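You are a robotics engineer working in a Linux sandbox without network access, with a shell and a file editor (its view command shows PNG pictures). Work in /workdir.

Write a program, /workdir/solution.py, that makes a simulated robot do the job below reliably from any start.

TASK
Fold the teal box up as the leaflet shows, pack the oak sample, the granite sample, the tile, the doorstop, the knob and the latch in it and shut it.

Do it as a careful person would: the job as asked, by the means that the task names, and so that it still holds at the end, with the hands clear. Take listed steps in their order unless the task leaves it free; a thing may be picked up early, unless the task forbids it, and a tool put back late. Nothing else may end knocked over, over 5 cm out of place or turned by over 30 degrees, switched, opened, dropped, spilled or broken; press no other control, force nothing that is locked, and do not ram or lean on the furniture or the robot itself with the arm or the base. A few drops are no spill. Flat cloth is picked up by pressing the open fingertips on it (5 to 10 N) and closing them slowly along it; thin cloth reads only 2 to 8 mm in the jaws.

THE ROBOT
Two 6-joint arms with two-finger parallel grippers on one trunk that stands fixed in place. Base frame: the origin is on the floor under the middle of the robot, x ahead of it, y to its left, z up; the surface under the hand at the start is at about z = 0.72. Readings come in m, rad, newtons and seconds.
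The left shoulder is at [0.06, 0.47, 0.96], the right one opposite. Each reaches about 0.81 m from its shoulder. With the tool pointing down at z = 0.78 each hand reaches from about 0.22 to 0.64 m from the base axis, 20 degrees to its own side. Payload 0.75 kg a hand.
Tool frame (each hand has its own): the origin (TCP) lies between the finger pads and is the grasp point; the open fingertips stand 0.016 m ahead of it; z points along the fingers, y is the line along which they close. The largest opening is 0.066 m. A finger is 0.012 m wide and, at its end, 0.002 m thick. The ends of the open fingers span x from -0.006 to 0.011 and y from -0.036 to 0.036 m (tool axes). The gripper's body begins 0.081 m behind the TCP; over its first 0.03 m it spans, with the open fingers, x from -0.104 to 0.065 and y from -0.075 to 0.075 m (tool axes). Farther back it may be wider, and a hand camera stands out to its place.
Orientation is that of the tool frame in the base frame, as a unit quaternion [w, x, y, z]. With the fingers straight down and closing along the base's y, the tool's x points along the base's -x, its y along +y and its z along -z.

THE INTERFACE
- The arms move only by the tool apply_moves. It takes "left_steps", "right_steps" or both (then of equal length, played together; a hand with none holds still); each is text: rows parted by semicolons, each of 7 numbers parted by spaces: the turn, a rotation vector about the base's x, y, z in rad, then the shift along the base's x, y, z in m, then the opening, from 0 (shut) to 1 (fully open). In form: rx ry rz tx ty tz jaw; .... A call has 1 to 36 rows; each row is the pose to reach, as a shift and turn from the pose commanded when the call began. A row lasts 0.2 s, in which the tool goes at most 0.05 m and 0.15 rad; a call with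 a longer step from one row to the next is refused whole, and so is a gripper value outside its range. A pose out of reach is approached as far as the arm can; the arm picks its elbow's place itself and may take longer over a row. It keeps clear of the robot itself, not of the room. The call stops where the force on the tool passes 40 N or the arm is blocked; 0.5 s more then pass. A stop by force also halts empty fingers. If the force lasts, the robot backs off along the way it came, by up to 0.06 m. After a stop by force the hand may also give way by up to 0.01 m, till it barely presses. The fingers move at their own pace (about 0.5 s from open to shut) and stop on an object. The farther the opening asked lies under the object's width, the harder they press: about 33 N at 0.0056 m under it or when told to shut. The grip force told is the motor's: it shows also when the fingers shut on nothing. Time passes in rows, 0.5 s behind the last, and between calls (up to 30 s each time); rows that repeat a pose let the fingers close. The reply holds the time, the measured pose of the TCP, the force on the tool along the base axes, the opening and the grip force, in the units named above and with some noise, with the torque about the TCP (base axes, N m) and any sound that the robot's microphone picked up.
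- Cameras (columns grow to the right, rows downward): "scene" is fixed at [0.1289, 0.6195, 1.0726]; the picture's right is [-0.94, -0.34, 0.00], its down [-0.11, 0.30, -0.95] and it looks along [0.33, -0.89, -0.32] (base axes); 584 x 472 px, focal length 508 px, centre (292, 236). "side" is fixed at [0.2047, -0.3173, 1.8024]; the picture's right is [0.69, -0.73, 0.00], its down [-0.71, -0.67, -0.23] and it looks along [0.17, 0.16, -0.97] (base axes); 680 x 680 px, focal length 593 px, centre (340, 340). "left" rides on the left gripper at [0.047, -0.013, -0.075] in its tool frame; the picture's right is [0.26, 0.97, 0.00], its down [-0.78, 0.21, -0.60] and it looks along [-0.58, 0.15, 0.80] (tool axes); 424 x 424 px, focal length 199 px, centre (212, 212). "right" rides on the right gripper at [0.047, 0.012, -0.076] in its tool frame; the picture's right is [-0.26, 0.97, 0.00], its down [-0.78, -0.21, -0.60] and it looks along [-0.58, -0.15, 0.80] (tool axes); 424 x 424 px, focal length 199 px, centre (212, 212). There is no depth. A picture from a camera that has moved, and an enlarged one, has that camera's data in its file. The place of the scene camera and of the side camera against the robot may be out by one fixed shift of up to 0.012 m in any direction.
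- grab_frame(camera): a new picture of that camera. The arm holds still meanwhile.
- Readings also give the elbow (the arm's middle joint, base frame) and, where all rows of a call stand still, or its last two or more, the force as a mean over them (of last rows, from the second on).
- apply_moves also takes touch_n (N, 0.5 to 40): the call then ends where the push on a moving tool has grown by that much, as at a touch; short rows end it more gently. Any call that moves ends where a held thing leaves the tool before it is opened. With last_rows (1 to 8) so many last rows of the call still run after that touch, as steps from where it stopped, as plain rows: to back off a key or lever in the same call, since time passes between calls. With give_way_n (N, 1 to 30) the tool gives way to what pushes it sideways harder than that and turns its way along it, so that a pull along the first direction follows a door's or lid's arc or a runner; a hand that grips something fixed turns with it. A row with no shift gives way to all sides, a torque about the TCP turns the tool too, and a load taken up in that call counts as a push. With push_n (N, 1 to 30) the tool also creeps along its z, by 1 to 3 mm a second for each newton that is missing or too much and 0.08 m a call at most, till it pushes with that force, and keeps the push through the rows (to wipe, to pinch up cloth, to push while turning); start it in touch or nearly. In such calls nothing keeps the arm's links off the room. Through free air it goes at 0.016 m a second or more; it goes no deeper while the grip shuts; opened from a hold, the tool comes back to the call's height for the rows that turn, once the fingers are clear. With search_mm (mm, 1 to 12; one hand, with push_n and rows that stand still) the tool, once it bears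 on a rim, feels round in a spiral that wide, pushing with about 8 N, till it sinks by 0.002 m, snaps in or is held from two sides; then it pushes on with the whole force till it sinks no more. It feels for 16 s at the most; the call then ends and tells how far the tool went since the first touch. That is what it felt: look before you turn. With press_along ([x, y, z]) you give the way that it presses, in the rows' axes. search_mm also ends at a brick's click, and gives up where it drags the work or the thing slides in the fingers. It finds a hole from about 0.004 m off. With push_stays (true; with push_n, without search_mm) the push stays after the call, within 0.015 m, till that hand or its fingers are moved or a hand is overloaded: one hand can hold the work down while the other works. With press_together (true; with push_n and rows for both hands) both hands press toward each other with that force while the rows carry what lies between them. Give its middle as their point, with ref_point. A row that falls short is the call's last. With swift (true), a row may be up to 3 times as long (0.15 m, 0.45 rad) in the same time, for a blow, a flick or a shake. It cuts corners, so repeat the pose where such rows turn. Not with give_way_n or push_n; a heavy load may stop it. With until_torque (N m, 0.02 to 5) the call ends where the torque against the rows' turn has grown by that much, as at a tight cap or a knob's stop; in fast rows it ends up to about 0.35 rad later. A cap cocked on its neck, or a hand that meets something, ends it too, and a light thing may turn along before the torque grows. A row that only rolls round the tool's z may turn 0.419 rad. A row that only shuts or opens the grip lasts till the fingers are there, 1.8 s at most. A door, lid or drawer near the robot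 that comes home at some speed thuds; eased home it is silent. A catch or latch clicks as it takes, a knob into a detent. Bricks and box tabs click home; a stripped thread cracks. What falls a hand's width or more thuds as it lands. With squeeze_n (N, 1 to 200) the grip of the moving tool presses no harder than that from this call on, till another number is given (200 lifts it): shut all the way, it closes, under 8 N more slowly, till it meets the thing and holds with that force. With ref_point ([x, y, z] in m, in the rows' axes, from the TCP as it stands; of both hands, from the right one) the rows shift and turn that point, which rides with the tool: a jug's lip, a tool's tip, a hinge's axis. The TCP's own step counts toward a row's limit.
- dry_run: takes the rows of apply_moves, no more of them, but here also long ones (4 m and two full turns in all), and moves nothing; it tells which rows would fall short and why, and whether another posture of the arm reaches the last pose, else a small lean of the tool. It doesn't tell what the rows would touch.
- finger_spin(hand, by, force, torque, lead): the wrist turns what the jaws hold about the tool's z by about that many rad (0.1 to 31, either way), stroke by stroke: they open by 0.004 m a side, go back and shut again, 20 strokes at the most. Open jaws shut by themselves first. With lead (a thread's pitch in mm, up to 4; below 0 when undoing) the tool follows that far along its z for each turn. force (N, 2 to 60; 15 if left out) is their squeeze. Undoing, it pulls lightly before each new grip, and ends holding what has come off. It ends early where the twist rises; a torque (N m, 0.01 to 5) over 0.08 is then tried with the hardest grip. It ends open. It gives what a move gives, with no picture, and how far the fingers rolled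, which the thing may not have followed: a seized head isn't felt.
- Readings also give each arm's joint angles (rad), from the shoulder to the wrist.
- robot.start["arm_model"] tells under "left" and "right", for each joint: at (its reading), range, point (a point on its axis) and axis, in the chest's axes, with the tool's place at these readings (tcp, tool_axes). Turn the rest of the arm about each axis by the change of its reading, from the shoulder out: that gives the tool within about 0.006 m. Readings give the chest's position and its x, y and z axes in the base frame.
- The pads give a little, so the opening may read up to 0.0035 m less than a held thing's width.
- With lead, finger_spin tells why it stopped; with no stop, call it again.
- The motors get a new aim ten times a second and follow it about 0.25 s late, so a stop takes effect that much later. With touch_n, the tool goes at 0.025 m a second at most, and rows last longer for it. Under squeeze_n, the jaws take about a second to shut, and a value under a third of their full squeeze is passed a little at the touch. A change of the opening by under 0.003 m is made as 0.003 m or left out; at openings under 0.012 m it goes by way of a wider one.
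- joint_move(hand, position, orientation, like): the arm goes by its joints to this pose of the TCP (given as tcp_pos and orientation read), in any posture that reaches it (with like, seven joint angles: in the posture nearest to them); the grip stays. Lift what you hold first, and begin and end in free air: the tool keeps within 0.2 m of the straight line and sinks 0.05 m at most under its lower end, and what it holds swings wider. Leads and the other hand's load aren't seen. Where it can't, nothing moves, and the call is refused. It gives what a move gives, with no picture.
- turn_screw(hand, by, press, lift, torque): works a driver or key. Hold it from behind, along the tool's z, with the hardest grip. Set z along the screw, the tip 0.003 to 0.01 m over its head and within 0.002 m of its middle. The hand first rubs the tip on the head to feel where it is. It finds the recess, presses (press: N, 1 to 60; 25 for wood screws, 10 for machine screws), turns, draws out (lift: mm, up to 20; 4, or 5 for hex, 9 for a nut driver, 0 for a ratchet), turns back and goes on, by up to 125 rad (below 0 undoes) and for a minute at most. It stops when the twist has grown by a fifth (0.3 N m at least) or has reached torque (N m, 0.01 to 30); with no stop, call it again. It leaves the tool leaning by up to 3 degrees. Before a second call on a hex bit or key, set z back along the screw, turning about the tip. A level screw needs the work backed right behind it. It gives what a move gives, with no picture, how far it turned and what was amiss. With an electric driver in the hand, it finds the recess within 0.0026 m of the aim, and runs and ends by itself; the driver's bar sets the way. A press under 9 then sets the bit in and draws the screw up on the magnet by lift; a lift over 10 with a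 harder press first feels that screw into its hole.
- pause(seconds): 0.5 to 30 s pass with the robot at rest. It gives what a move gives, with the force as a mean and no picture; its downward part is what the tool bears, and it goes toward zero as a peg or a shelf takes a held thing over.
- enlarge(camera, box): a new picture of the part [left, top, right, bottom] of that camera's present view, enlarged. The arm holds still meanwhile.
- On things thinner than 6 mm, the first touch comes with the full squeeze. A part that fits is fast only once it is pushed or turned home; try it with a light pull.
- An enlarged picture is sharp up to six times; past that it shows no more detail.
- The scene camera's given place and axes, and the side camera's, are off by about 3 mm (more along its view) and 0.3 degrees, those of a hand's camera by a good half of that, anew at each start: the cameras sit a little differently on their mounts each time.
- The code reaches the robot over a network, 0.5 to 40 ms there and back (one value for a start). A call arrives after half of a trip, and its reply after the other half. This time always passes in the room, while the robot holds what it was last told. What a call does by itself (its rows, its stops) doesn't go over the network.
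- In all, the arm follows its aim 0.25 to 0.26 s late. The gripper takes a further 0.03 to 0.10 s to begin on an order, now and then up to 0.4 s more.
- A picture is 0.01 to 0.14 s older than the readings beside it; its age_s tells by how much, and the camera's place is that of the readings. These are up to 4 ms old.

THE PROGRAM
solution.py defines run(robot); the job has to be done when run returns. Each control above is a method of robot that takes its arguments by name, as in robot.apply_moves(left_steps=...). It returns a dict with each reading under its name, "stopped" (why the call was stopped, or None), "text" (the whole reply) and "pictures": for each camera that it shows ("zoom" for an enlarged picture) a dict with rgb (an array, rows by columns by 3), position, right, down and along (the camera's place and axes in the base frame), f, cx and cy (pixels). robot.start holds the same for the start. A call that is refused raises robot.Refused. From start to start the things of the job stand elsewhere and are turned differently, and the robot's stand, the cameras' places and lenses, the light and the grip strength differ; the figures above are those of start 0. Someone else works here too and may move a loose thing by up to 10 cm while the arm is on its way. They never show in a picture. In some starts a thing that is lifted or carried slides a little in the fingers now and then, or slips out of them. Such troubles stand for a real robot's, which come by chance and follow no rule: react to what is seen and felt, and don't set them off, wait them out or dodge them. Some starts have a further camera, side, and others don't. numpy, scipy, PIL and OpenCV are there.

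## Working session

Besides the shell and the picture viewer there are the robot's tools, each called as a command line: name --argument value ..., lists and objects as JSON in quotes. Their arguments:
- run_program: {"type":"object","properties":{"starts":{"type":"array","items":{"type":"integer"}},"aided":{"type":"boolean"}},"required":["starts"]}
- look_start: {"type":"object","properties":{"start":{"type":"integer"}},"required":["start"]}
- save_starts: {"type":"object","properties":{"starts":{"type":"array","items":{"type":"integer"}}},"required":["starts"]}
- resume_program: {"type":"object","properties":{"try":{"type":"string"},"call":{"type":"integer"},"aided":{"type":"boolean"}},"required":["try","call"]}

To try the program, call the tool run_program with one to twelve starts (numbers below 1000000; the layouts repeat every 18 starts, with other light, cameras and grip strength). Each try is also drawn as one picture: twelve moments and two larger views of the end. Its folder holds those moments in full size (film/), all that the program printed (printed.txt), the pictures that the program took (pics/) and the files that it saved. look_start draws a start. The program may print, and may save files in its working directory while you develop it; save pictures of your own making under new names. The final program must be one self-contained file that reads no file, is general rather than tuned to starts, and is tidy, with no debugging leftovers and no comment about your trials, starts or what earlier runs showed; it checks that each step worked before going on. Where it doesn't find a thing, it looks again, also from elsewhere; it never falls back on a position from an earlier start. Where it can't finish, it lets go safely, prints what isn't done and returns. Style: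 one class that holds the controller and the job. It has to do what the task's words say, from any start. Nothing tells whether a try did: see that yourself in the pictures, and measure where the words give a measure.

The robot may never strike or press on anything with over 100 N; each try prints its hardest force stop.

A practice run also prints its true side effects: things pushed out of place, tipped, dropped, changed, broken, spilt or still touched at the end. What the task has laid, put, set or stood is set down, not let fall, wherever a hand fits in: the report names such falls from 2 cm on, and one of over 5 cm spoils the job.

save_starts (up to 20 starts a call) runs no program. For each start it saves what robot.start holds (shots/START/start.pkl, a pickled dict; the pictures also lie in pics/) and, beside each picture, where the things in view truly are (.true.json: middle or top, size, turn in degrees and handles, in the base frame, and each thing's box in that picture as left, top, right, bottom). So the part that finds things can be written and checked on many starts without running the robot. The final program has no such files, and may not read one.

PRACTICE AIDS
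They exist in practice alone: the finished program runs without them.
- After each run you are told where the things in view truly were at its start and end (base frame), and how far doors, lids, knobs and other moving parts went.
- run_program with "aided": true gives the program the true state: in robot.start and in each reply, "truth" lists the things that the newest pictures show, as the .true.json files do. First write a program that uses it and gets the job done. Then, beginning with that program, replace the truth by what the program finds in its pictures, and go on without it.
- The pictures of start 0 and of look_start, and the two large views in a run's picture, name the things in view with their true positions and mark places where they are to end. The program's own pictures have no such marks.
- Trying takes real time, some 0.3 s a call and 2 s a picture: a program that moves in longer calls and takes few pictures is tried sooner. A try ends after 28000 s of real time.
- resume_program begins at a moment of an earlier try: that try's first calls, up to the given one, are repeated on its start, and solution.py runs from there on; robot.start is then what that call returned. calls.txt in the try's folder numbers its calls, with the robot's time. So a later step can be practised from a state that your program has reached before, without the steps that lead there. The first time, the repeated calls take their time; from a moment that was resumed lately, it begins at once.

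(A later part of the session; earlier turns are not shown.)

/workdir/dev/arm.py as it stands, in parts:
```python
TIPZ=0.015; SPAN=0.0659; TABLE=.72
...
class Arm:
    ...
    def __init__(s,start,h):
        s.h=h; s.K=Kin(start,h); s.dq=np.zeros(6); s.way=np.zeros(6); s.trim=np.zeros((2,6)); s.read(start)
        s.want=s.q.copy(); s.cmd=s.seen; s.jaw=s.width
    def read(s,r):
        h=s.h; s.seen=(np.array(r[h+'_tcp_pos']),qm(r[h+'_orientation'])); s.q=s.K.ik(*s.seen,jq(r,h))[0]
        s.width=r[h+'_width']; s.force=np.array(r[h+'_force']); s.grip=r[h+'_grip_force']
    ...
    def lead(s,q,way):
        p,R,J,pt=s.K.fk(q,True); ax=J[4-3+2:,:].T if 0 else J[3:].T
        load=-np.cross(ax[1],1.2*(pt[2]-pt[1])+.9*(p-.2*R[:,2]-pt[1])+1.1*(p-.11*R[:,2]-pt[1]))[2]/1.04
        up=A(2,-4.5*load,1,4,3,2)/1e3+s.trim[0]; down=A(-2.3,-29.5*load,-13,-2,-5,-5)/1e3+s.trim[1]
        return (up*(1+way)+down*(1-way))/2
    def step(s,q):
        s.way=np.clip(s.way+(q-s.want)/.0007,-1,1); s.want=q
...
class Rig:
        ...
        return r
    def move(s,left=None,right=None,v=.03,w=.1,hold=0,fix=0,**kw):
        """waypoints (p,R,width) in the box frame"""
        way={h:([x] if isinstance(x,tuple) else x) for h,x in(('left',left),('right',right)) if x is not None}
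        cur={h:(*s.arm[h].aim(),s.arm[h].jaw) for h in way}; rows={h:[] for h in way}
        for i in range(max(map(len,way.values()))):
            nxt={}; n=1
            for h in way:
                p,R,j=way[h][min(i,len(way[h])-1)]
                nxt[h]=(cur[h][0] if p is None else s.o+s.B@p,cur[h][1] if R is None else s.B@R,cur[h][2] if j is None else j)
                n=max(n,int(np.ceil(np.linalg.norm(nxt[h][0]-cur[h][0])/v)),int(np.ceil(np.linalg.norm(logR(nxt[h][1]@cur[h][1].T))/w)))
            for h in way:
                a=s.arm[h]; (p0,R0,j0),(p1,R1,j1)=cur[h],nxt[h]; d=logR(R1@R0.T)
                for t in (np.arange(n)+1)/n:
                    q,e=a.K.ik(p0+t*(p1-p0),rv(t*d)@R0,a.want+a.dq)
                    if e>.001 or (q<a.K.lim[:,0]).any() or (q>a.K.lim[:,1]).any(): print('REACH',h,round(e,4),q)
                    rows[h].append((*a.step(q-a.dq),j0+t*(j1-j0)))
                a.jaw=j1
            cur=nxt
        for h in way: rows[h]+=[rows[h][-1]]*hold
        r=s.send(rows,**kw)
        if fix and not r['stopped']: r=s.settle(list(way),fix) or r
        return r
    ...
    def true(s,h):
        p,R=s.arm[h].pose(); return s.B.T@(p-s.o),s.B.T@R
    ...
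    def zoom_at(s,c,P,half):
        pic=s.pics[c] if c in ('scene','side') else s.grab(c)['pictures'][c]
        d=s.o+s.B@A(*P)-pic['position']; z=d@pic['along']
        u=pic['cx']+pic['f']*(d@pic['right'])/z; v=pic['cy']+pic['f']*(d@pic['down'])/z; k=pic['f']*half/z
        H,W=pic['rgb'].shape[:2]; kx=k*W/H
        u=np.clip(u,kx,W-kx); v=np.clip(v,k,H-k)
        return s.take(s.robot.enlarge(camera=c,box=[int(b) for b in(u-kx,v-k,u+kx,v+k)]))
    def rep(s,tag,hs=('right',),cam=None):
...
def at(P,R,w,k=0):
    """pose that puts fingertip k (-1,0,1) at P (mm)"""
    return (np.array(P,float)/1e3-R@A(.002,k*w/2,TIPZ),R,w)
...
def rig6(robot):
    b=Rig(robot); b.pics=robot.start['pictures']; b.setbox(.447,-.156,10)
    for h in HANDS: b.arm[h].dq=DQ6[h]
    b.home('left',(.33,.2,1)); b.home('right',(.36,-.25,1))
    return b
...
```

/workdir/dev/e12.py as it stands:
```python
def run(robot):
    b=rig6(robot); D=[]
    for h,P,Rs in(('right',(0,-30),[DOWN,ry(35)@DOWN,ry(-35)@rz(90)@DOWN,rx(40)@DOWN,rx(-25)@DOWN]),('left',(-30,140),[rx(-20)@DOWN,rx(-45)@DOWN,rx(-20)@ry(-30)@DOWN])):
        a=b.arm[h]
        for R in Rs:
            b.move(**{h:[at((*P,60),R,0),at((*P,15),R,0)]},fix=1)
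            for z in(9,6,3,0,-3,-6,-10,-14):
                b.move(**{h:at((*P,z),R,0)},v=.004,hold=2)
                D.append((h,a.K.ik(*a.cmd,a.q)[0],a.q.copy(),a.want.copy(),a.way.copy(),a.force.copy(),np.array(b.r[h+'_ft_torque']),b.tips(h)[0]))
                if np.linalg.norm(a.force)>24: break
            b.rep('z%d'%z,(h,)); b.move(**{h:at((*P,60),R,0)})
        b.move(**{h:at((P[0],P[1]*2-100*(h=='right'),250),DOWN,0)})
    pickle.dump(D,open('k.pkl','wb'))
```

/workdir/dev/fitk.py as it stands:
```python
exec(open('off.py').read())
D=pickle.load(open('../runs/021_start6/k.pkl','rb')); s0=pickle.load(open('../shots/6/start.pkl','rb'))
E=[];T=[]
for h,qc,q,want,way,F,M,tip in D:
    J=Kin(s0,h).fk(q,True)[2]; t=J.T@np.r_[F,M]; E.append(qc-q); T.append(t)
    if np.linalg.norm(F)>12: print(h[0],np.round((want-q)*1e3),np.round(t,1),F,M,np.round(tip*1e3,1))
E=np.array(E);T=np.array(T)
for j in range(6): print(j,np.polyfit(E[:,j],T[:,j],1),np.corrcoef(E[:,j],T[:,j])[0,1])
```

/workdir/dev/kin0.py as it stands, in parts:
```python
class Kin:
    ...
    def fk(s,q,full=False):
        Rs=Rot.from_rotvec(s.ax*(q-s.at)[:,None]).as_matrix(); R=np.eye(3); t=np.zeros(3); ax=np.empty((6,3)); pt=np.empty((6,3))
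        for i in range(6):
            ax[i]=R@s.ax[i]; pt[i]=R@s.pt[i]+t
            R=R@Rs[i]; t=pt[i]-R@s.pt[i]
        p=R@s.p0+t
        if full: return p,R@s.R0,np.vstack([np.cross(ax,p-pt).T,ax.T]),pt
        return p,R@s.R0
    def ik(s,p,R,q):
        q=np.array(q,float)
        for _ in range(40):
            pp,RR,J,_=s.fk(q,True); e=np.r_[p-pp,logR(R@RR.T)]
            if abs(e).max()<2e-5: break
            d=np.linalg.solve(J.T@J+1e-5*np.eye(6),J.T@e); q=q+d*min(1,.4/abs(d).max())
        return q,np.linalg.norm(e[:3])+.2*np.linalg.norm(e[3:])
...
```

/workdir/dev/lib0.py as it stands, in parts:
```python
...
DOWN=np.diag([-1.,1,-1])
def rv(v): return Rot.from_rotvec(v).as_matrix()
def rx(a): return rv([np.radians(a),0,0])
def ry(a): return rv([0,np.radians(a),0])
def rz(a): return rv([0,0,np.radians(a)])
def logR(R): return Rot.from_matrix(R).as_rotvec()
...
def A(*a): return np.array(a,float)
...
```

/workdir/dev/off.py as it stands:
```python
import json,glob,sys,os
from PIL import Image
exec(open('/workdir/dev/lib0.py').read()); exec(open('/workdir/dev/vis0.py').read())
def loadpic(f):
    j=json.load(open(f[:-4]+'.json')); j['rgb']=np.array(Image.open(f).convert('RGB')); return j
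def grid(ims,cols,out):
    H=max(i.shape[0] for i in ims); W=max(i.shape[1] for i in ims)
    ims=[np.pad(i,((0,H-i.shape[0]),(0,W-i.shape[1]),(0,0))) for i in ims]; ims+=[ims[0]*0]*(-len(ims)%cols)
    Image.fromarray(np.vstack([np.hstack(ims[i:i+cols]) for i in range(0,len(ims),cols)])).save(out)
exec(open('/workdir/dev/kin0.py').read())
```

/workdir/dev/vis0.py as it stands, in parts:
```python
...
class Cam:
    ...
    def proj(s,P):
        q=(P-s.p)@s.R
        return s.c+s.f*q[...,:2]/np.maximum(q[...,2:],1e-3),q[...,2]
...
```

```bash
cd /workdir/dev; cat > ws.py <<'E'
exec(open('off.py').read())
s0=pickle.load(open('../shots/6/start.pkl','rb'))
K=Kin(s0,'right'); print(K.pt,K.ax,K.at)
def ok(h,K,p,R):
    best=None
    d=p[:2]-K.pt[0][:2]; 
    for seed in([K.at[0],.6,1.2,0,1.4,0],):
        q=np.array(seed,float); p0,R0=K.fk(q); dr=logR(R@R0.T)
        for t in(.25,.5,.75,1): q,e=K.ik(p0+t*(p-p0),rv(t*dr)@R0,q)
        if e<1e-3 and (q[:5]>K.lim[:5,0]+.03).all() and (q[:5]<K.lim[:5,1]-.03).all() and q[2]>.15: return True
    return False
for h in('right','left'):
    K=Kin(s0,h)
    for name,f in(('lean to +x',lambda t:ry(t)),('lean to -x',lambda t:ry(-t)),('lean to +y',lambda t:rx(-t)),('lean to -y',lambda t:rx(t))):
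        print(h,name,'  rows y, cols x=.25...55: min..max lean')
        for y in ((-.4,-.3,-.2,-.1,0,.1) if h=='right' else (-.3,-.2,-.1,0,.1)):
            o='%5.2f '%y
            for x in(.25,.3,.35,.4,.45,.5,.55):
                g=[t for t in range(-60,61,10) if ok(h,K,A(x,y,.723)-(f(t)@DOWN)[:,2]*.015,f(t)@DOWN)]
                o+=' %4d..%-4d'%(min(g),max(g)) if g else '     --    '
            if name in('lean to +x','lean to +y'): print(o)
        if name=='lean to +y': break
E
sed -i "s/(('lean to +x',lambda t:ry(t)),('lean to -x',lambda t:ry(-t)),('lean to +y',lambda t:rx(-t)),('lean to -y',lambda t:rx(t)))/(('lean to +x',lambda t:ry(t)),('lean to +y',lambda t:rx(-t)))/" ws.py; python3 ws.py
```

```text
[[ 0.06   -0.47    0.9119]
 [ 0.06   -0.47    0.96  ]
 [ 0.1592 -0.3381  1.2175]
 [ 0.2793 -0.1785  1.2072]
 [ 0.3393 -0.0987  1.202 ]
 [ 0.3382 -0.1001  1.0973]] [[ 0.      0.      1.    ]
 [-0.7991  0.6012  0.    ]
 [-0.7991  0.6012  0.    ]
 [ 0.6004  0.798  -0.0517]
 [-0.7991  0.6012  0.0007]
 [-0.011  -0.0135 -0.9998]] [0.9259 0.374  1.2486 0.0007 1.5364 0.9207]
right lean to +x   rows y, cols x=.25...55: min..max lean
-0.40   -60..60    -60..60    -60..60    -60..60    -60..40    -60..30    -60..20  
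-0.30   -60..60    -60..60    -60..60    -60..50    -60..40    -60..30    -60..10  
-0.20   -60..60    -60..60    -60..50    -60..40    -60..30    -60..20    -60..0   
-0.10   -60..60    -60..50    -60..40    -60..30    -60..10    -60..0     -60..-10 
 0.00   -60..30    -60..20    -60..10    -60..0     -60..-10   -60..-30      --    
 0.10   -30..-20      --         --         --         --         --         --    
right lean to +y   rows y, cols x=.25...55: min..max lean
-0.40   -60..60    -60..60    -60..60    -60..60    -60..60    -60..60    -60..50  
-0.30   -60..60    -60..60    -60..60    -60..60    -60..60    -60..50    -60..30  
-0.20   -60..60    -60..60    -60..50    -60..50    -60..40    -60..30    -60..10  
-0.10   -60..40    -60..40    -60..30    -60..20    -60..10    -60..0     -60..-20 
 0.00   -60..20    -60..10    -60..10    -60..0     -60..-10   -60..-30      --    
 0.10   -60..-10   -60..-10   -60..-20   -60..-30      --         --         --    
left lean to +x   rows y, cols x=.25...55: min..max lean
-0.30      --         --         --         --         --         --         --    
-0.20      --         --         --         --         --         --         --    
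-0.10   -30..-20      --         --         --         --         --         --    
 0.00   -60..30    -60..20    -60..10    -60..0     -60..-10   -60..-30      --    
 0.10   -60..60    -60..50    -60..40    -60..30    -60..10    -60..0     -60..-10 
left lean to +y   rows y, cols x=.25...55: min..max lean
-0.30      --         --         --         --         --         --         --    
-0.20    40..60       --         --         --         --         --         --    
-0.10    10..60     10..60     20..60     30..60       --         --         --    
 0.00   -20..60    -10..60    -10..60      0..60     10..60     30..60       --    
 0.10   -40..60    -40..60    -30..60    -20..60    -10..60      0..60     20..60  
```

```bash
cd /workdir/dev; cat > lay.py <<'E'
exec(open('off.py').read())
ims=[]
for st in range(18):
    s=pickle.load(open(f'../shots/{st}/start.pkl','rb')); c=Cam(s['pictures']['side']); k=.0032
    X,Y=np.meshgrid(np.arange(.85,.05,-k),np.arange(.5,-.8,-k),indexing='ij')
    uv,_=c.proj(np.stack([X,Y,X*0+.72],-1)); im=cv2.remap(c.rgb,uv[...,0].astype('f'),uv[...,1].astype('f'),cv2.INTER_LINEAR)
    px=lambda x,y:(int((.5-y)/k),int((.85-x)/k))
    for x in(.2,.4,.6): cv2.line(im,px(x,.5),px(x,-.8),(255,255,255),1)
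    for y in(0,-.4): cv2.line(im,px(.85,y),px(0,y),(255,255,255),1)
    cv2.putText(im,str(st),(3,20),0,.7,(255,255,0),2); ims.append(im)
    L=[t for f in glob.glob(f'../shots/{st}/pics/*.true.json') for t in json.load(open(f))['things'] if 'leaflet' in t['name']]
    if L: print(st,L[0]['centre'],L[0]['size'],L[0]['yaw'])
grid(ims,3,'../v/a.png')
E
python3 lay.py
```

```text
4 [0.637, -0.347, 0.853] [0.42, 0.193, 0.265] -91.0
```

View /workdir/v/a.png

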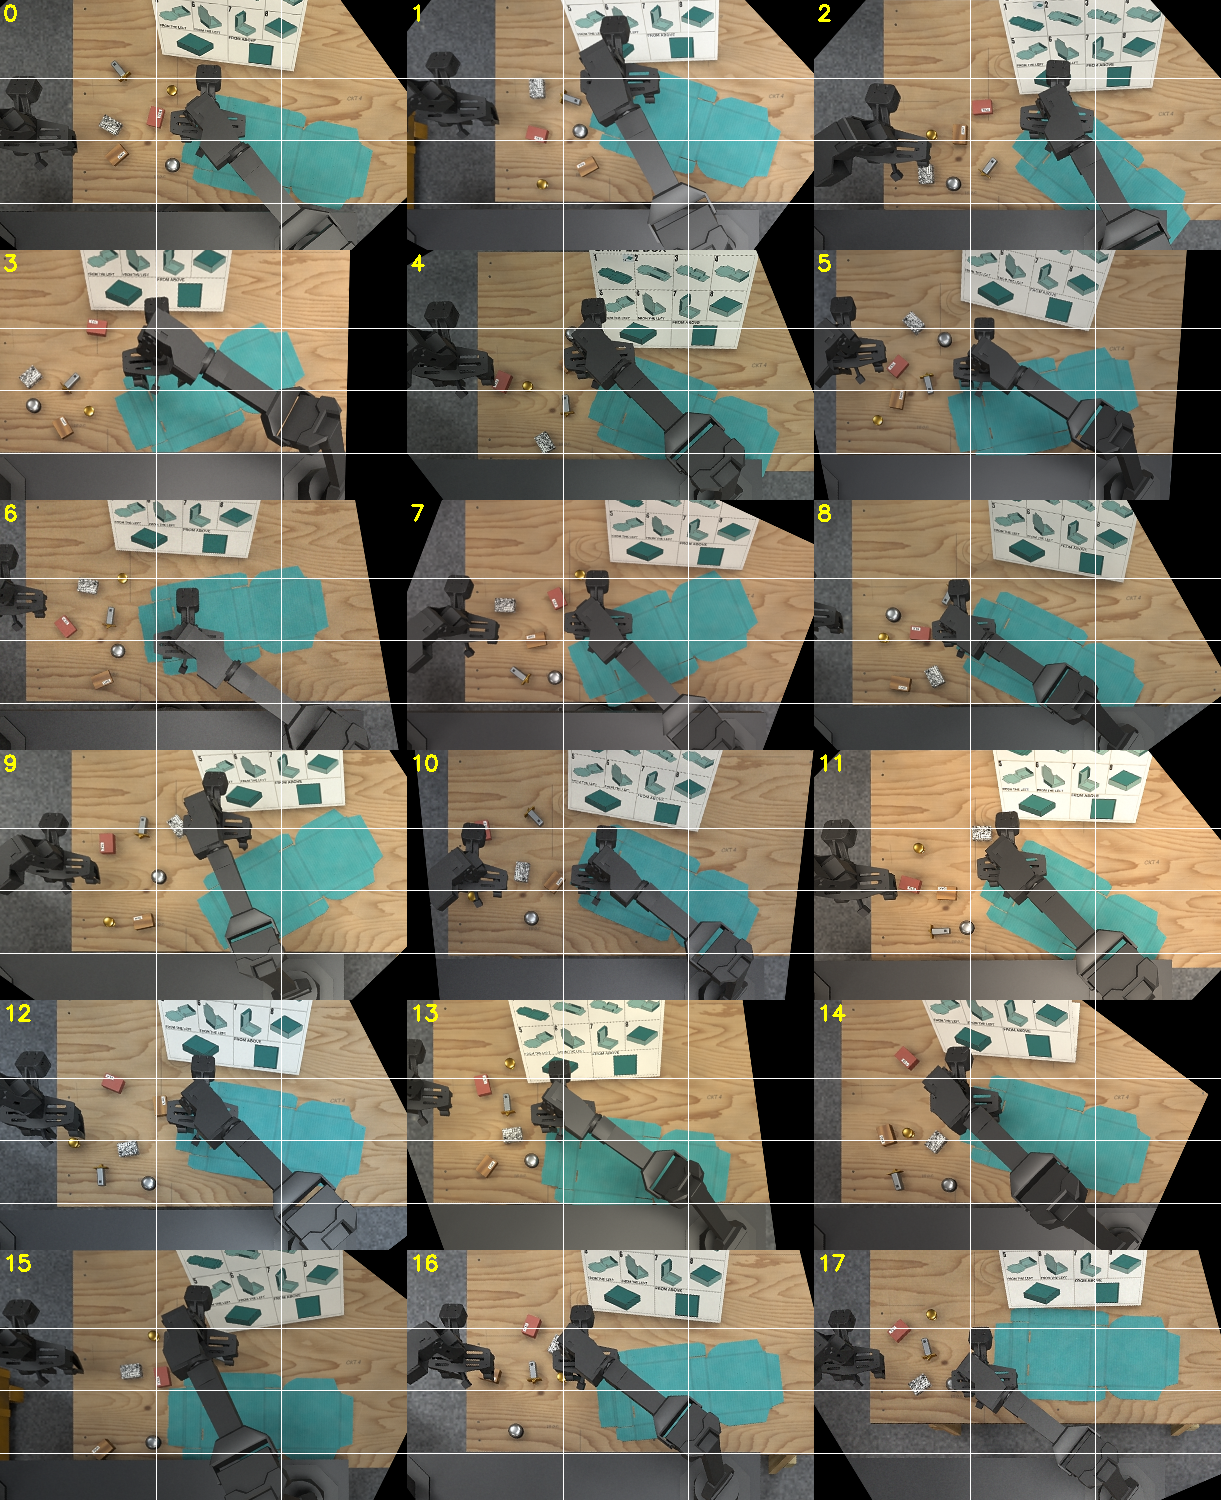

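```bash
cd /workdir/dev
sed -i "s/(('right',(0,-30),\[DOWN,ry(35)@DOWN,ry(-35)@rz(90)@DOWN,rx(40)@DOWN,rx(-25)@DOWN\]),('left',(-30,140),\[rx(-20)@DOWN,rx(-45)@DOWN,rx(-20)@ry(-30)@DOWN\]))/(('right',(-80,-60),[DOWN,ry(35)@DOWN,ry(-35)@rz(90)@DOWN,rx(40)@DOWN,rx(-25)@DOWN]),('left',(-60,170),[rx(-20)@DOWN,rx(-45)@DOWN,rx(-20)@ry(-30)@DOWN]))/" e12.py; ./mk lib0.py kin0.py arm.py e12.py; sed -i 's/021_/022_/' fitk.py
```

```text
(no output)
```

run_program --starts '[6]'

```text
start 6: the program ran to its end; ended at 98 s after 72 calls; force stops 0; side effects: none; picture: runs/022_start6/film.png
truly, at the start (base frame, m): teal box middle [0.447, -0.156, 0.721], turned -170.0 degrees; oak sample middle [0.268, 0.173, 0.729], turned -67.0 degrees; teal box inside top [0.447, -0.158, 0.723], turned -170.0 degrees; granite sample middle [0.565, 0.218, 0.729], turned -100.0 degrees; tile middle [0.437, 0.289, 0.729], turned 39.0 degrees; doorstop middle [0.36, 0.123, 0.731], turned -65.0 degrees; knob middle [0.588, 0.107, 0.731], turned -72.0 degrees; latch middle [0.464, 0.148, 0.73], turned 172.0 degrees; teal box right front ear middle [0.306, -0.051, 0.721], turned to -0.0 degrees (shut 90.0, open 0.0); teal box right side middle [0.327, -0.177, 0.721], turned to 0.0 degrees (shut 90.0, open 0.0); teal box front wall middle [0.425, -0.032, 0.721], turned to -0.0 degrees (shut 90.0, open 0.0); teal box wall top middle [0.421, -0.004, 0.721], turned to -0.0 degrees (shut 90.0, open 0.0); teal box inner wall middle [0.416, 0.023, 0.721], turned to 0.0 degrees (shut 90.0, open 0.0); teal box right back ear middle [0.349, -0.301, 0.721], turned to 0.0 degrees (shut 90.0, open 0.0); teal box back wall middle [0.468, -0.281, 0.721], turned to -0.0 degrees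 (shut 90.0, open 0.0); teal box left front ear middle [0.544, -0.01, 0.721], turned to -0.0 degrees (shut 90.0, open 0.0)
truly, at the end (base frame, m): teal box middle [0.463, -0.163, 0.722], turned -170.0 degrees; oak sample middle [0.268, 0.173, 0.729], turned -67.0 degrees; teal box inside top [0.464, -0.165, 0.723], turned -170.0 degrees; granite sample middle [0.565, 0.218, 0.729], turned -100.0 degrees; tile middle [0.437, 0.289, 0.729], turned 39.0 degrees; doorstop middle [0.363, 0.119, 0.731], turned -65.0 degrees; knob middle [0.588, 0.107, 0.731], turned -72.0 degrees; latch middle [0.464, 0.148, 0.73], turned 172.0 degrees; teal box right lid wing middle [0.395, -0.429, 0.722], turned to 0.0 degrees (shut 90.0, open 0.0); teal box right back ear middle [0.365, -0.307, 0.722], turned to 0.1 degrees (shut 90.0, open 0.0); teal box lid middle [0.505, -0.407, 0.721], turned to -0.0 degrees (shut 90.0, open 0.0); teal box back wall middle [0.484, -0.288, 0.721], turned to 0.0 degrees (shut 90.0, open 0.0); teal box inner wall middle [0.433, 0.016, 0.722], turned to 0.2 degrees (shut 90.0, open 0.0); teal box lid flap middle [0.524, -0.522, 0.721], turned to 0.0 degrees (shut 90.0, open 0.0); teal box wall top middle [0.438, -0.011, 0.722], turned to -0.2 degrees (shut 90.0, open 0.0); teal box left lid wing middle [0.615, -0.392, 0.722], turned to 0.0 degrees (shut 90.0, open 0.0)
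truly, parts that move: teal box right front ear turns from 90 (shut) to 0 (open) degrees: -0 at the start, -0 to -0 on the way, 0 at the end; teal box right side turns from 90 (shut) to 0 (open) degrees: 0 at the start, 0 to 0 on the way, 0 at the end; teal box front wall turns from 90 (shut) to 0 (open) degrees: -0 at the start, -0 to -0 on the way, 0 at the end; teal box wall top turns from 90 (shut) to 0 (open) degrees: -0 at the start, -0.3 to -0 on the way, -0.2 at the end; teal box inner wall turns from 90 (shut) to 0 (open) degrees: 0 at the start, 0 to 0.3 on the way, 0.2 at the end; teal box right back ear turns from 90 (shut) to 0 (open) degrees: 0 at the start, 0 to 0.2 on the way, 0.1 at the end; teal box back wall turns from 90 (shut) to 0 (open) degrees: -0 at the start, -0 to -0 on the way, 0 at the end; teal box left front ear turns from 90 (shut) to 0 (open) degrees: -0 at the start, -0 to -0 on the way, 0 at the end
[z-3] r tips [[-78.2, -59.8, 2.9], [-78.2, -59.8, 2.9]] e=[1.8 0.1 5.9] F=[-9. -4. 22.] g=25.5 {}[]
[z-6] r tips [[-77.9, -58.9, 4.6], [-77.9, -58.9, 4.6]] e=[ 2.1  1.  10.6] F=[-10.  -5.  22.] g=25.7 {}[]
[z-10] r tips [[-70.7, -56.6, 2.9], [-70.7, -56.6, 2.9]] e=[ 8.8  3.4 12.6] F=[-13.  -6.  29.] g=25.8 {}[]
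[z-6] r tips [[-76.0, -59.7, 3.2], [-76.0, -59.7, 3.2]] e=[3.9 0.1 9. ] F=[-12.  -6.  25.] g=25.8 {}[]
[z-6] r tips [[-78.0, -59.8, 2.6], [-78.0, -59.8, 2.6]] e=[2.  0.2 8.6] F=[-12.  -5.  24.] g=26.4 {}[]
[z-10] l tips [[-56.5, 161.9, 8.8], [-56.5, 161.9, 8.8]] e=[ 3.4 -7.7 18.7] F=[-4. 11. 22.] g=25.4 {}[]
[z6] l tips [[-55.0, 163.9, 18.4], [-55.0, 163.9, 18.4]] e=[ 4.8 -5.9 12.1] F=[-5.  9. 22.] g=25.5 {}[]
[z-6] l tips [[-56.6, 160.2, 12.0], [-56.6, 160.2, 12.0]] e=[ 3.2 -9.4 17.7] F=[-4. 11. 21.] g=26.1 {}[]
```

```bash
cd /workdir/dev; python3 fitk.py
```

```text
r [ 3.  7.  1. -4. -5.  7.] [ 0.  -3.6  1.3 -0.   1.9 -0. ] [-6.9 -5.1 14.3] [-0.14  0.15  0.03] [-78.7 -60.1   3.1]
r [  3.  13.   3.  -4. -13.   7.] [ 0.2 -6.3  0.8  0.   2.5 -0. ] [-8.4 -5.9 22.4] [-0.25  0.36  0.05] [-78.2 -59.8   2.9]
r [ 0. 10.  1. -2. -5. -2.] [ 0.2 -3.7  1.4  0.1  3.   0. ] [-7.5 -4.9 13.9] [-0.06  0.    0.01] [-78.1 -59.    4.8]
r [  1.  15.   0.  -4. -10.  -4.] [-0.1 -5.5  1.2  0.   3.9 -0. ] [-8.1 -6.6 19.2] [-0.07  0.03  0.05] [-78.1 -58.9   4.6]
r [  2.  22.  -1.  -4. -15.  -4.] [ 0.  -6.5  1.1  0.2  4.4 -0. ] [-8.9 -6.7 22.2] [-0.06  0.09  0.04] [-77.9 -58.9   4.6]
r [ -0.   4.   9. -22.  -6.  22.] [ 0.1 -2.9  1.   0.2  0.5  0. ] [-5.7 -4.  11.4] [ 0.01  0.02 -0.03] [-76.  -59.2   3.3]
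r [  1.   9.   9. -12.  -9.  13.] [-0.4 -5.1  1.2  0.3  1.2  0.1] [-7.5 -6.7 19.2] [-0.06  0.07 -0.1 ] [-74.  -58.3   3. ]
r [  0.  17.   8. -17. -10.  20.] [ 0.3 -6.3  0.4  0.1  1.3 -0. ] [-8.3 -5.  21.8] [-0.1   0.03 -0.05] [-72.9 -57.8   2.8]
r [ -1.  26.   8. -20. -15.  20.] [-0.1 -8.1  1.1  0.3  1.9  0. ] [-11.3  -8.5  29. ] [-0.16  0.   -0.12] [-70.7 -56.6   2.9]
r [ 5.  4.  3. -5. -8.  4.] [ 0.4 -3.1  1.6 -0.4  1.9 -0. ] [-7.3 -4.2 13.1] [-0.06  0.05  0.07] [-77.3 -60.2   3.1]
r [  7.  10.   3.  -3. -14.  -2.] [ 0.2 -5.2  1.7 -0.3  3.   0.1] [-9.5 -6.2 20.5] [0.1  0.18 0.05] [-76.5 -60.    3. ]
r [  6.  19.   3.   5. -17. -14.] [ 0.2 -6.6  1.9 -0.4  3.5  0. ] [-11.2  -7.8  25.3] [0.03 0.18 0.14] [-76.  -59.7   3.2]
r [  1.  12.   2.   1. -10.   7.] [ 0.1 -4.1  1.7  0.1  2.9 -0. ] [-8.2 -6.1 16.1] [-0.03  0.08 -0.01] [-78.3 -59.8   2.7]
r [  1.  18.   1.  -0. -16.  10.] [ 0.3 -6.5  1.6  0.1  3.9 -0. ] [-10.6  -7.   23.9] [-0.13  0.13 -0.04] [-78.  -59.8   2.6]
l [ 1. 17. -3. -7.  2. 11.] [ 0.6 -4.4  0.2  0.1  1.3 -0. ] [-5.7  7.2 11.9] [ 0.15  0.16 -0.1 ] [-58.5 166.9   8.9]
l [ 1. 21. -1. -6.  4. 10.] [ 0.7 -6.3 -0.6  0.2  1.3 -0. ] [-6.3  7.9 15.7] [ 0.13  0.18 -0.11] [-57.7 164.9   8.9]
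l [ 1. 25.  2. -5.  2.  6.] [ 0.2 -7.3 -0.9  0.1  1.3 -0.1] [-6.   9.2 17.9] [ 0.11  0.21 -0.15] [-57.  163.5   8.9]
l [ 1. 32.  2. -8.  0. 10.] [-0.1 -9.2 -1.6  0.2  1.2 -0. ] [-6.1 10.3 21.5] [ 0.08  0.28 -0.15] [-56.5 161.9   8.8]
l [  2.  12.   8.   5.  -1. -11.] [-0.2 -6.3 -0.4 -0.1 -0.1  0.1] [-5.1  7.1 17.3] [1.79 0.01 0.44] [-56.1 165.8  17.6]
l [  2.  17.   9.  -0.   0. -10.] [-0.1 -8.2 -0.9 -0.1  0.   0.1] [-6.3  8.1 22.1] [2.34 0.06 0.53] [-55.  163.9  18.4]
l [ 0.  8.  7. -4. -2.  6.] [-0.4 -3.5  0.2  0.   1.1  0.1] [-3.6  6.7  9.5] [0.06 0.01 0.11] [-59.  166.3  12.1]
l [ 1. 11. 10. -4. -1.  8.] [-0.8 -5.4 -0.5 -0.2  1.4  0. ] [-3.4  7.9 13.5] [0.08 0.02 0.06] [-58.  164.3  11.8]
l [-0. 15. 10.  4. -5.  2.] [-0.4 -7.9 -1.5 -0.3  1.4  0. ] [-4.9  8.6 18.4] [0.06 0.04 0.09] [-57.6 163.   11.9]
l [-0. 19. 13.  2. -6.  5.] [-1.  -8.1 -1.2 -0.4  1.8  0. ] [-4.6 10.3 19.4] [0.1  0.02 0.11] [-56.9 161.4  11.7]
l [-0. 25. 12.  5. -6.  1.] [-0.6 -8.8 -1.4 -0.3  1.8  0.1] [-5.8 10.6 20.9] [0.11 0.03 0.14] [-56.6 160.2  12. ]
0 [-0.289  -0.0012] -0.001924092920210806
1 [-306.0035   -1.7278] -0.9687339998862192
2 [-142.6525   -0.9312] -0.4344469327608866
3 [-8.845 -0.043] -0.3396441908657442
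4 [-137.0263    0.6826] -0.8696146082866344
5 [-0.571   0.0047] -0.1371867575510427
```

```bash
cd /workdir/dev; python3 - <<'E'
s=open('arm.py').read()
s=s.replace("s.trim=np.zeros((2,6)); s.read(start)","s.trim=np.zeros((2,6)); s.press=0.; s.read(start)")
s=s.replace("        return (up*(1+way)+down*(1-way))/2\n","        arm=np.cross(ax,p+TIPZ*R[:,2]-pt)[:,2]\n        return (up*(1+way)+down*(1-way))/2-s.press*arm/A(150,300,230,25,170,15)\n")
s=s.replace("def move(s,left=None,right=None,v=.03,w=.1,hold=0,fix=0,**kw):","def move(s,left=None,right=None,v=.03,w=.1,hold=0,fix=0,rows=1,press=None,**kw):\n        least=rows")
s=s.replace("nxt={}; n=1","nxt={}; n=least")
s=s.replace("                for t in (np.arange(n)+1)/n:\n","                f0=a.press\n                for t in (np.arange(n)+1)/n:\n                    if press is not None: a.press=f0+t*(press-f0)\n")
open('arm.py','w').write(s)
E
cat > e13.py <<'E'
def run(robot):
    b=rig6(robot); a=b.arm['right']
    R0=rz(90)@DOWN   # tool y = -X ; k=-1 inner finger
    Y=-60
    def P(t,w,x=-85,z=3,wg=61): 
        p,R,_=at((x,Y,z),ry(t)@R0,wg/1e3,-1); return p,R,w/1e3
    b.move(right=[P(-2,65.9,z=80),P(-2,65.9,z=6)],fix=2)
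    b.move(right=P(-2,65.9),press=20,rows=4); b.rep('z')
    b.move(right=P(-2,0),squeeze_n=7,hold=2); b.rep('sq w%.1f'%(a.width*1e3))
    for t in(3,8,13,18,24,30,37,44):
        b.move(right=P(t,0,wg=a.width*1e3),w=.02); b.rep('t%.1f w%.1f'%(t,a.width*1e3))
        if a.width<.04: return
    b.move(right=P(t,65.9),press=0); b.rep('open')
    b.move(right=[P(t,65.9,z=40),P(0,65.9,z=60)]); b.rep('up')
E
./mk lib0.py kin0.py arm.py e13.py
```

```text
(no output)
```

run_program --starts '[6]' --aided true

```text
start 6: the program ran to its end; ended at 21 s after 10 calls; force stops 0; side effects: sb box is still touched; picture: runs/023_start6/film.png
truly, at the start (base frame, m): teal box middle [0.447, -0.156, 0.721], turned -170.0 degrees; oak sample middle [0.268, 0.173, 0.729], turned -67.0 degrees; teal box inside top [0.447, -0.158, 0.723], turned -170.0 degrees; granite sample middle [0.565, 0.218, 0.729], turned -100.0 degrees; tile middle [0.437, 0.289, 0.729], turned 39.0 degrees; doorstop middle [0.36, 0.123, 0.731], turned -65.0 degrees; knob middle [0.588, 0.107, 0.731], turned -72.0 degrees; latch middle [0.464, 0.148, 0.73], turned 172.0 degrees; teal box right front ear middle [0.306, -0.051, 0.721], turned to -0.0 degrees (shut 90.0, open 0.0); teal box right side middle [0.327, -0.177, 0.721], turned to 0.0 degrees (shut 90.0, open 0.0); teal box front wall middle [0.425, -0.032, 0.721], turned to -0.0 degrees (shut 90.0, open 0.0); teal box wall top middle [0.421, -0.004, 0.721], turned to -0.0 degrees (shut 90.0, open 0.0); teal box inner wall middle [0.416, 0.023, 0.721], turned to 0.0 degrees (shut 90.0, open 0.0); teal box right back ear middle [0.349, -0.301, 0.721], turned to 0.0 degrees (shut 90.0, open 0.0); teal box back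 wall middle [0.468, -0.281, 0.721], turned to -0.0 degrees (shut 90.0, open 0.0); teal box left front ear middle [0.544, -0.01, 0.721], turned to -0.0 degrees (shut 90.0, open 0.0)
truly, at the end (base frame, m): teal box middle [0.439, -0.158, 0.721], turned -170.0 degrees; oak sample middle [0.268, 0.173, 0.729], turned -67.0 degrees; teal box inside top [0.44, -0.16, 0.723], turned -170.0 degrees; granite sample middle [0.565, 0.218, 0.729], turned -100.0 degrees; tile middle [0.437, 0.289, 0.729], turned 39.0 degrees; doorstop middle [0.36, 0.123, 0.731], turned -65.0 degrees; knob middle [0.588, 0.107, 0.731], turned -72.0 degrees; latch middle [0.464, 0.148, 0.73], turned 172.0 degrees; teal box right side middle [0.32, -0.18, 0.722], turned to 0.0 degrees (shut 90.0, open 0.0); teal box right back ear middle [0.342, -0.303, 0.722], turned to 0.0 degrees (shut 90.0, open 0.0); teal box back wall middle [0.461, -0.283, 0.722], turned to 0.0 degrees (shut 90.0, open 0.0); teal box right front ear middle [0.298, -0.054, 0.722], turned to 0.0 degrees (shut 90.0, open 0.0); teal box right lid wing middle [0.373, -0.425, 0.722], turned to 0.0 degrees (shut 90.0, open 0.0); teal box front wall middle [0.417, -0.034, 0.722], turned to 0.0 degrees (shut 90.0, open 0.0); teal box lid middle [0.482, -0.402, 0.722], turned to -0.0 degrees (shut 90.0, open 0.0); teal box left side middle [0.559, -0.137, 0.722], turned to 0.0 degrees (shut 90.0, open 0.0)
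truly, parts that move: teal box right front ear turns from 90 (shut) to 0 (open) degrees: -0 at the start, -0 to -0 on the way, 0 at the end; teal box right side turns from 90 (shut) to 0 (open) degrees: 0 at the start, 0 to 6.3 on the way, 0 at the end; teal box front wall turns from 90 (shut) to 0 (open) degrees: -0 at the start, -0 to -0 on the way, 0 at the end; teal box wall top turns from 90 (shut) to 0 (open) degrees: -0 at the start, -0 to -0 on the way, -0 at the end; teal box inner wall turns from 90 (shut) to 0 (open) degrees: 0 at the start, 0 to 0 on the way, 0 at the end; teal box right back ear turns from 90 (shut) to 0 (open) degrees: 0 at the start, 0 to 0 on the way, 0 at the end; teal box back wall turns from 90 (shut) to 0 (open) degrees: -0 at the start, -0 to -0 on the way, 0 at the end; teal box left front ear turns from 90 (shut) to 0 (open) degrees: -0 at the start, -0 to -0 on the way, -0 at the end
[z] r tips [[-84.2, -61.3, 3.0], [-149.5, -61.5, 1.0]] e=[-1.3 -1.4  0.1] F=[-4. -1. 24.] g=0.1 {}[([0.0, 0.0, 1.0], 0, 0)]
[sq w59.4] r tips [[-84.7, -61.4, 3.2], [-144.0, -61.7, 1.0]] e=[ 1.1 -1.5  0.2] F=[-1. -1. 22.] g=8.7 {}[([-1.0, 0.0, 1.0], 0, 0)]
[t3.0 w59.1] r tips [[-84.8, -60.9, 3.1], [-143.8, -61.3, 6.2]] e=[ 0.3 -1.   0. ] F=[-2.  0. 18.] g=7.6 {'right side': 6.3}[([-1.0, 0.0, 1.0], 0, 0)]
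[t8.0 w45.4] r tips [[-87.9, -61.7, 3.3], [-132.9, -62.2, 9.4]] e=[ 3.8 -1.9 -0.7] F=[ 2.  1. 15.] g=1.0 {}[([-3.0, -0.0, 1.0], 0, 0)]
[t13.0 w23.2] r tips [[-94.4, -63.1, 3.4], [-117.1, -63.4, 8.4]] e=[ 1.2 -3.2 -2.2] F=[ 2.  1. 16.] g=0.4 {}[([-8.0, -1.0, 1.0], 0, 0)]
```

```bash
cd /workdir; ls; ls dev; wc -l dev/*.py
```

```text
__pycache__
dev
pics
runs
shots
solution.py
start0
v
arm.py
cal_005_start24.pkl
cal_005_start6.pkl
e1.py
e10.py
e11.py
e12.py
e13.py
e2.py
e3.py
e4.py
e5.py
e6.py
e7.py
e8.py
e9.py
fitfr.py
fitk.py
kin0.py
last
lay.py
lib0.py
lib1.py
mk
mont.py
off.py
st6.py
vis0.py
ws.py
  123 dev/arm.py
   22 dev/e1.py
   17 dev/e10.py
   17 dev/e11.py
   13 dev/e12.py
   14 dev/e13.py
   12 dev/e2.py
   22 dev/e3.py
   15 dev/e4.py
   19 dev/e5.py
   15 dev/e6.py
   15 dev/e7.py
   20 dev/e8.py
   17 dev/e9.py
   25 dev/fitfr.py
    8 dev/fitk.py
   24 dev/kin0.py
   13 dev/lay.py
   75 dev/lib0.py
   44 dev/lib1.py
   12 dev/mont.py
   10 dev/off.py
    1 dev/st6.py
  140 dev/vis0.py
   22 dev/ws.py
  715 total
```

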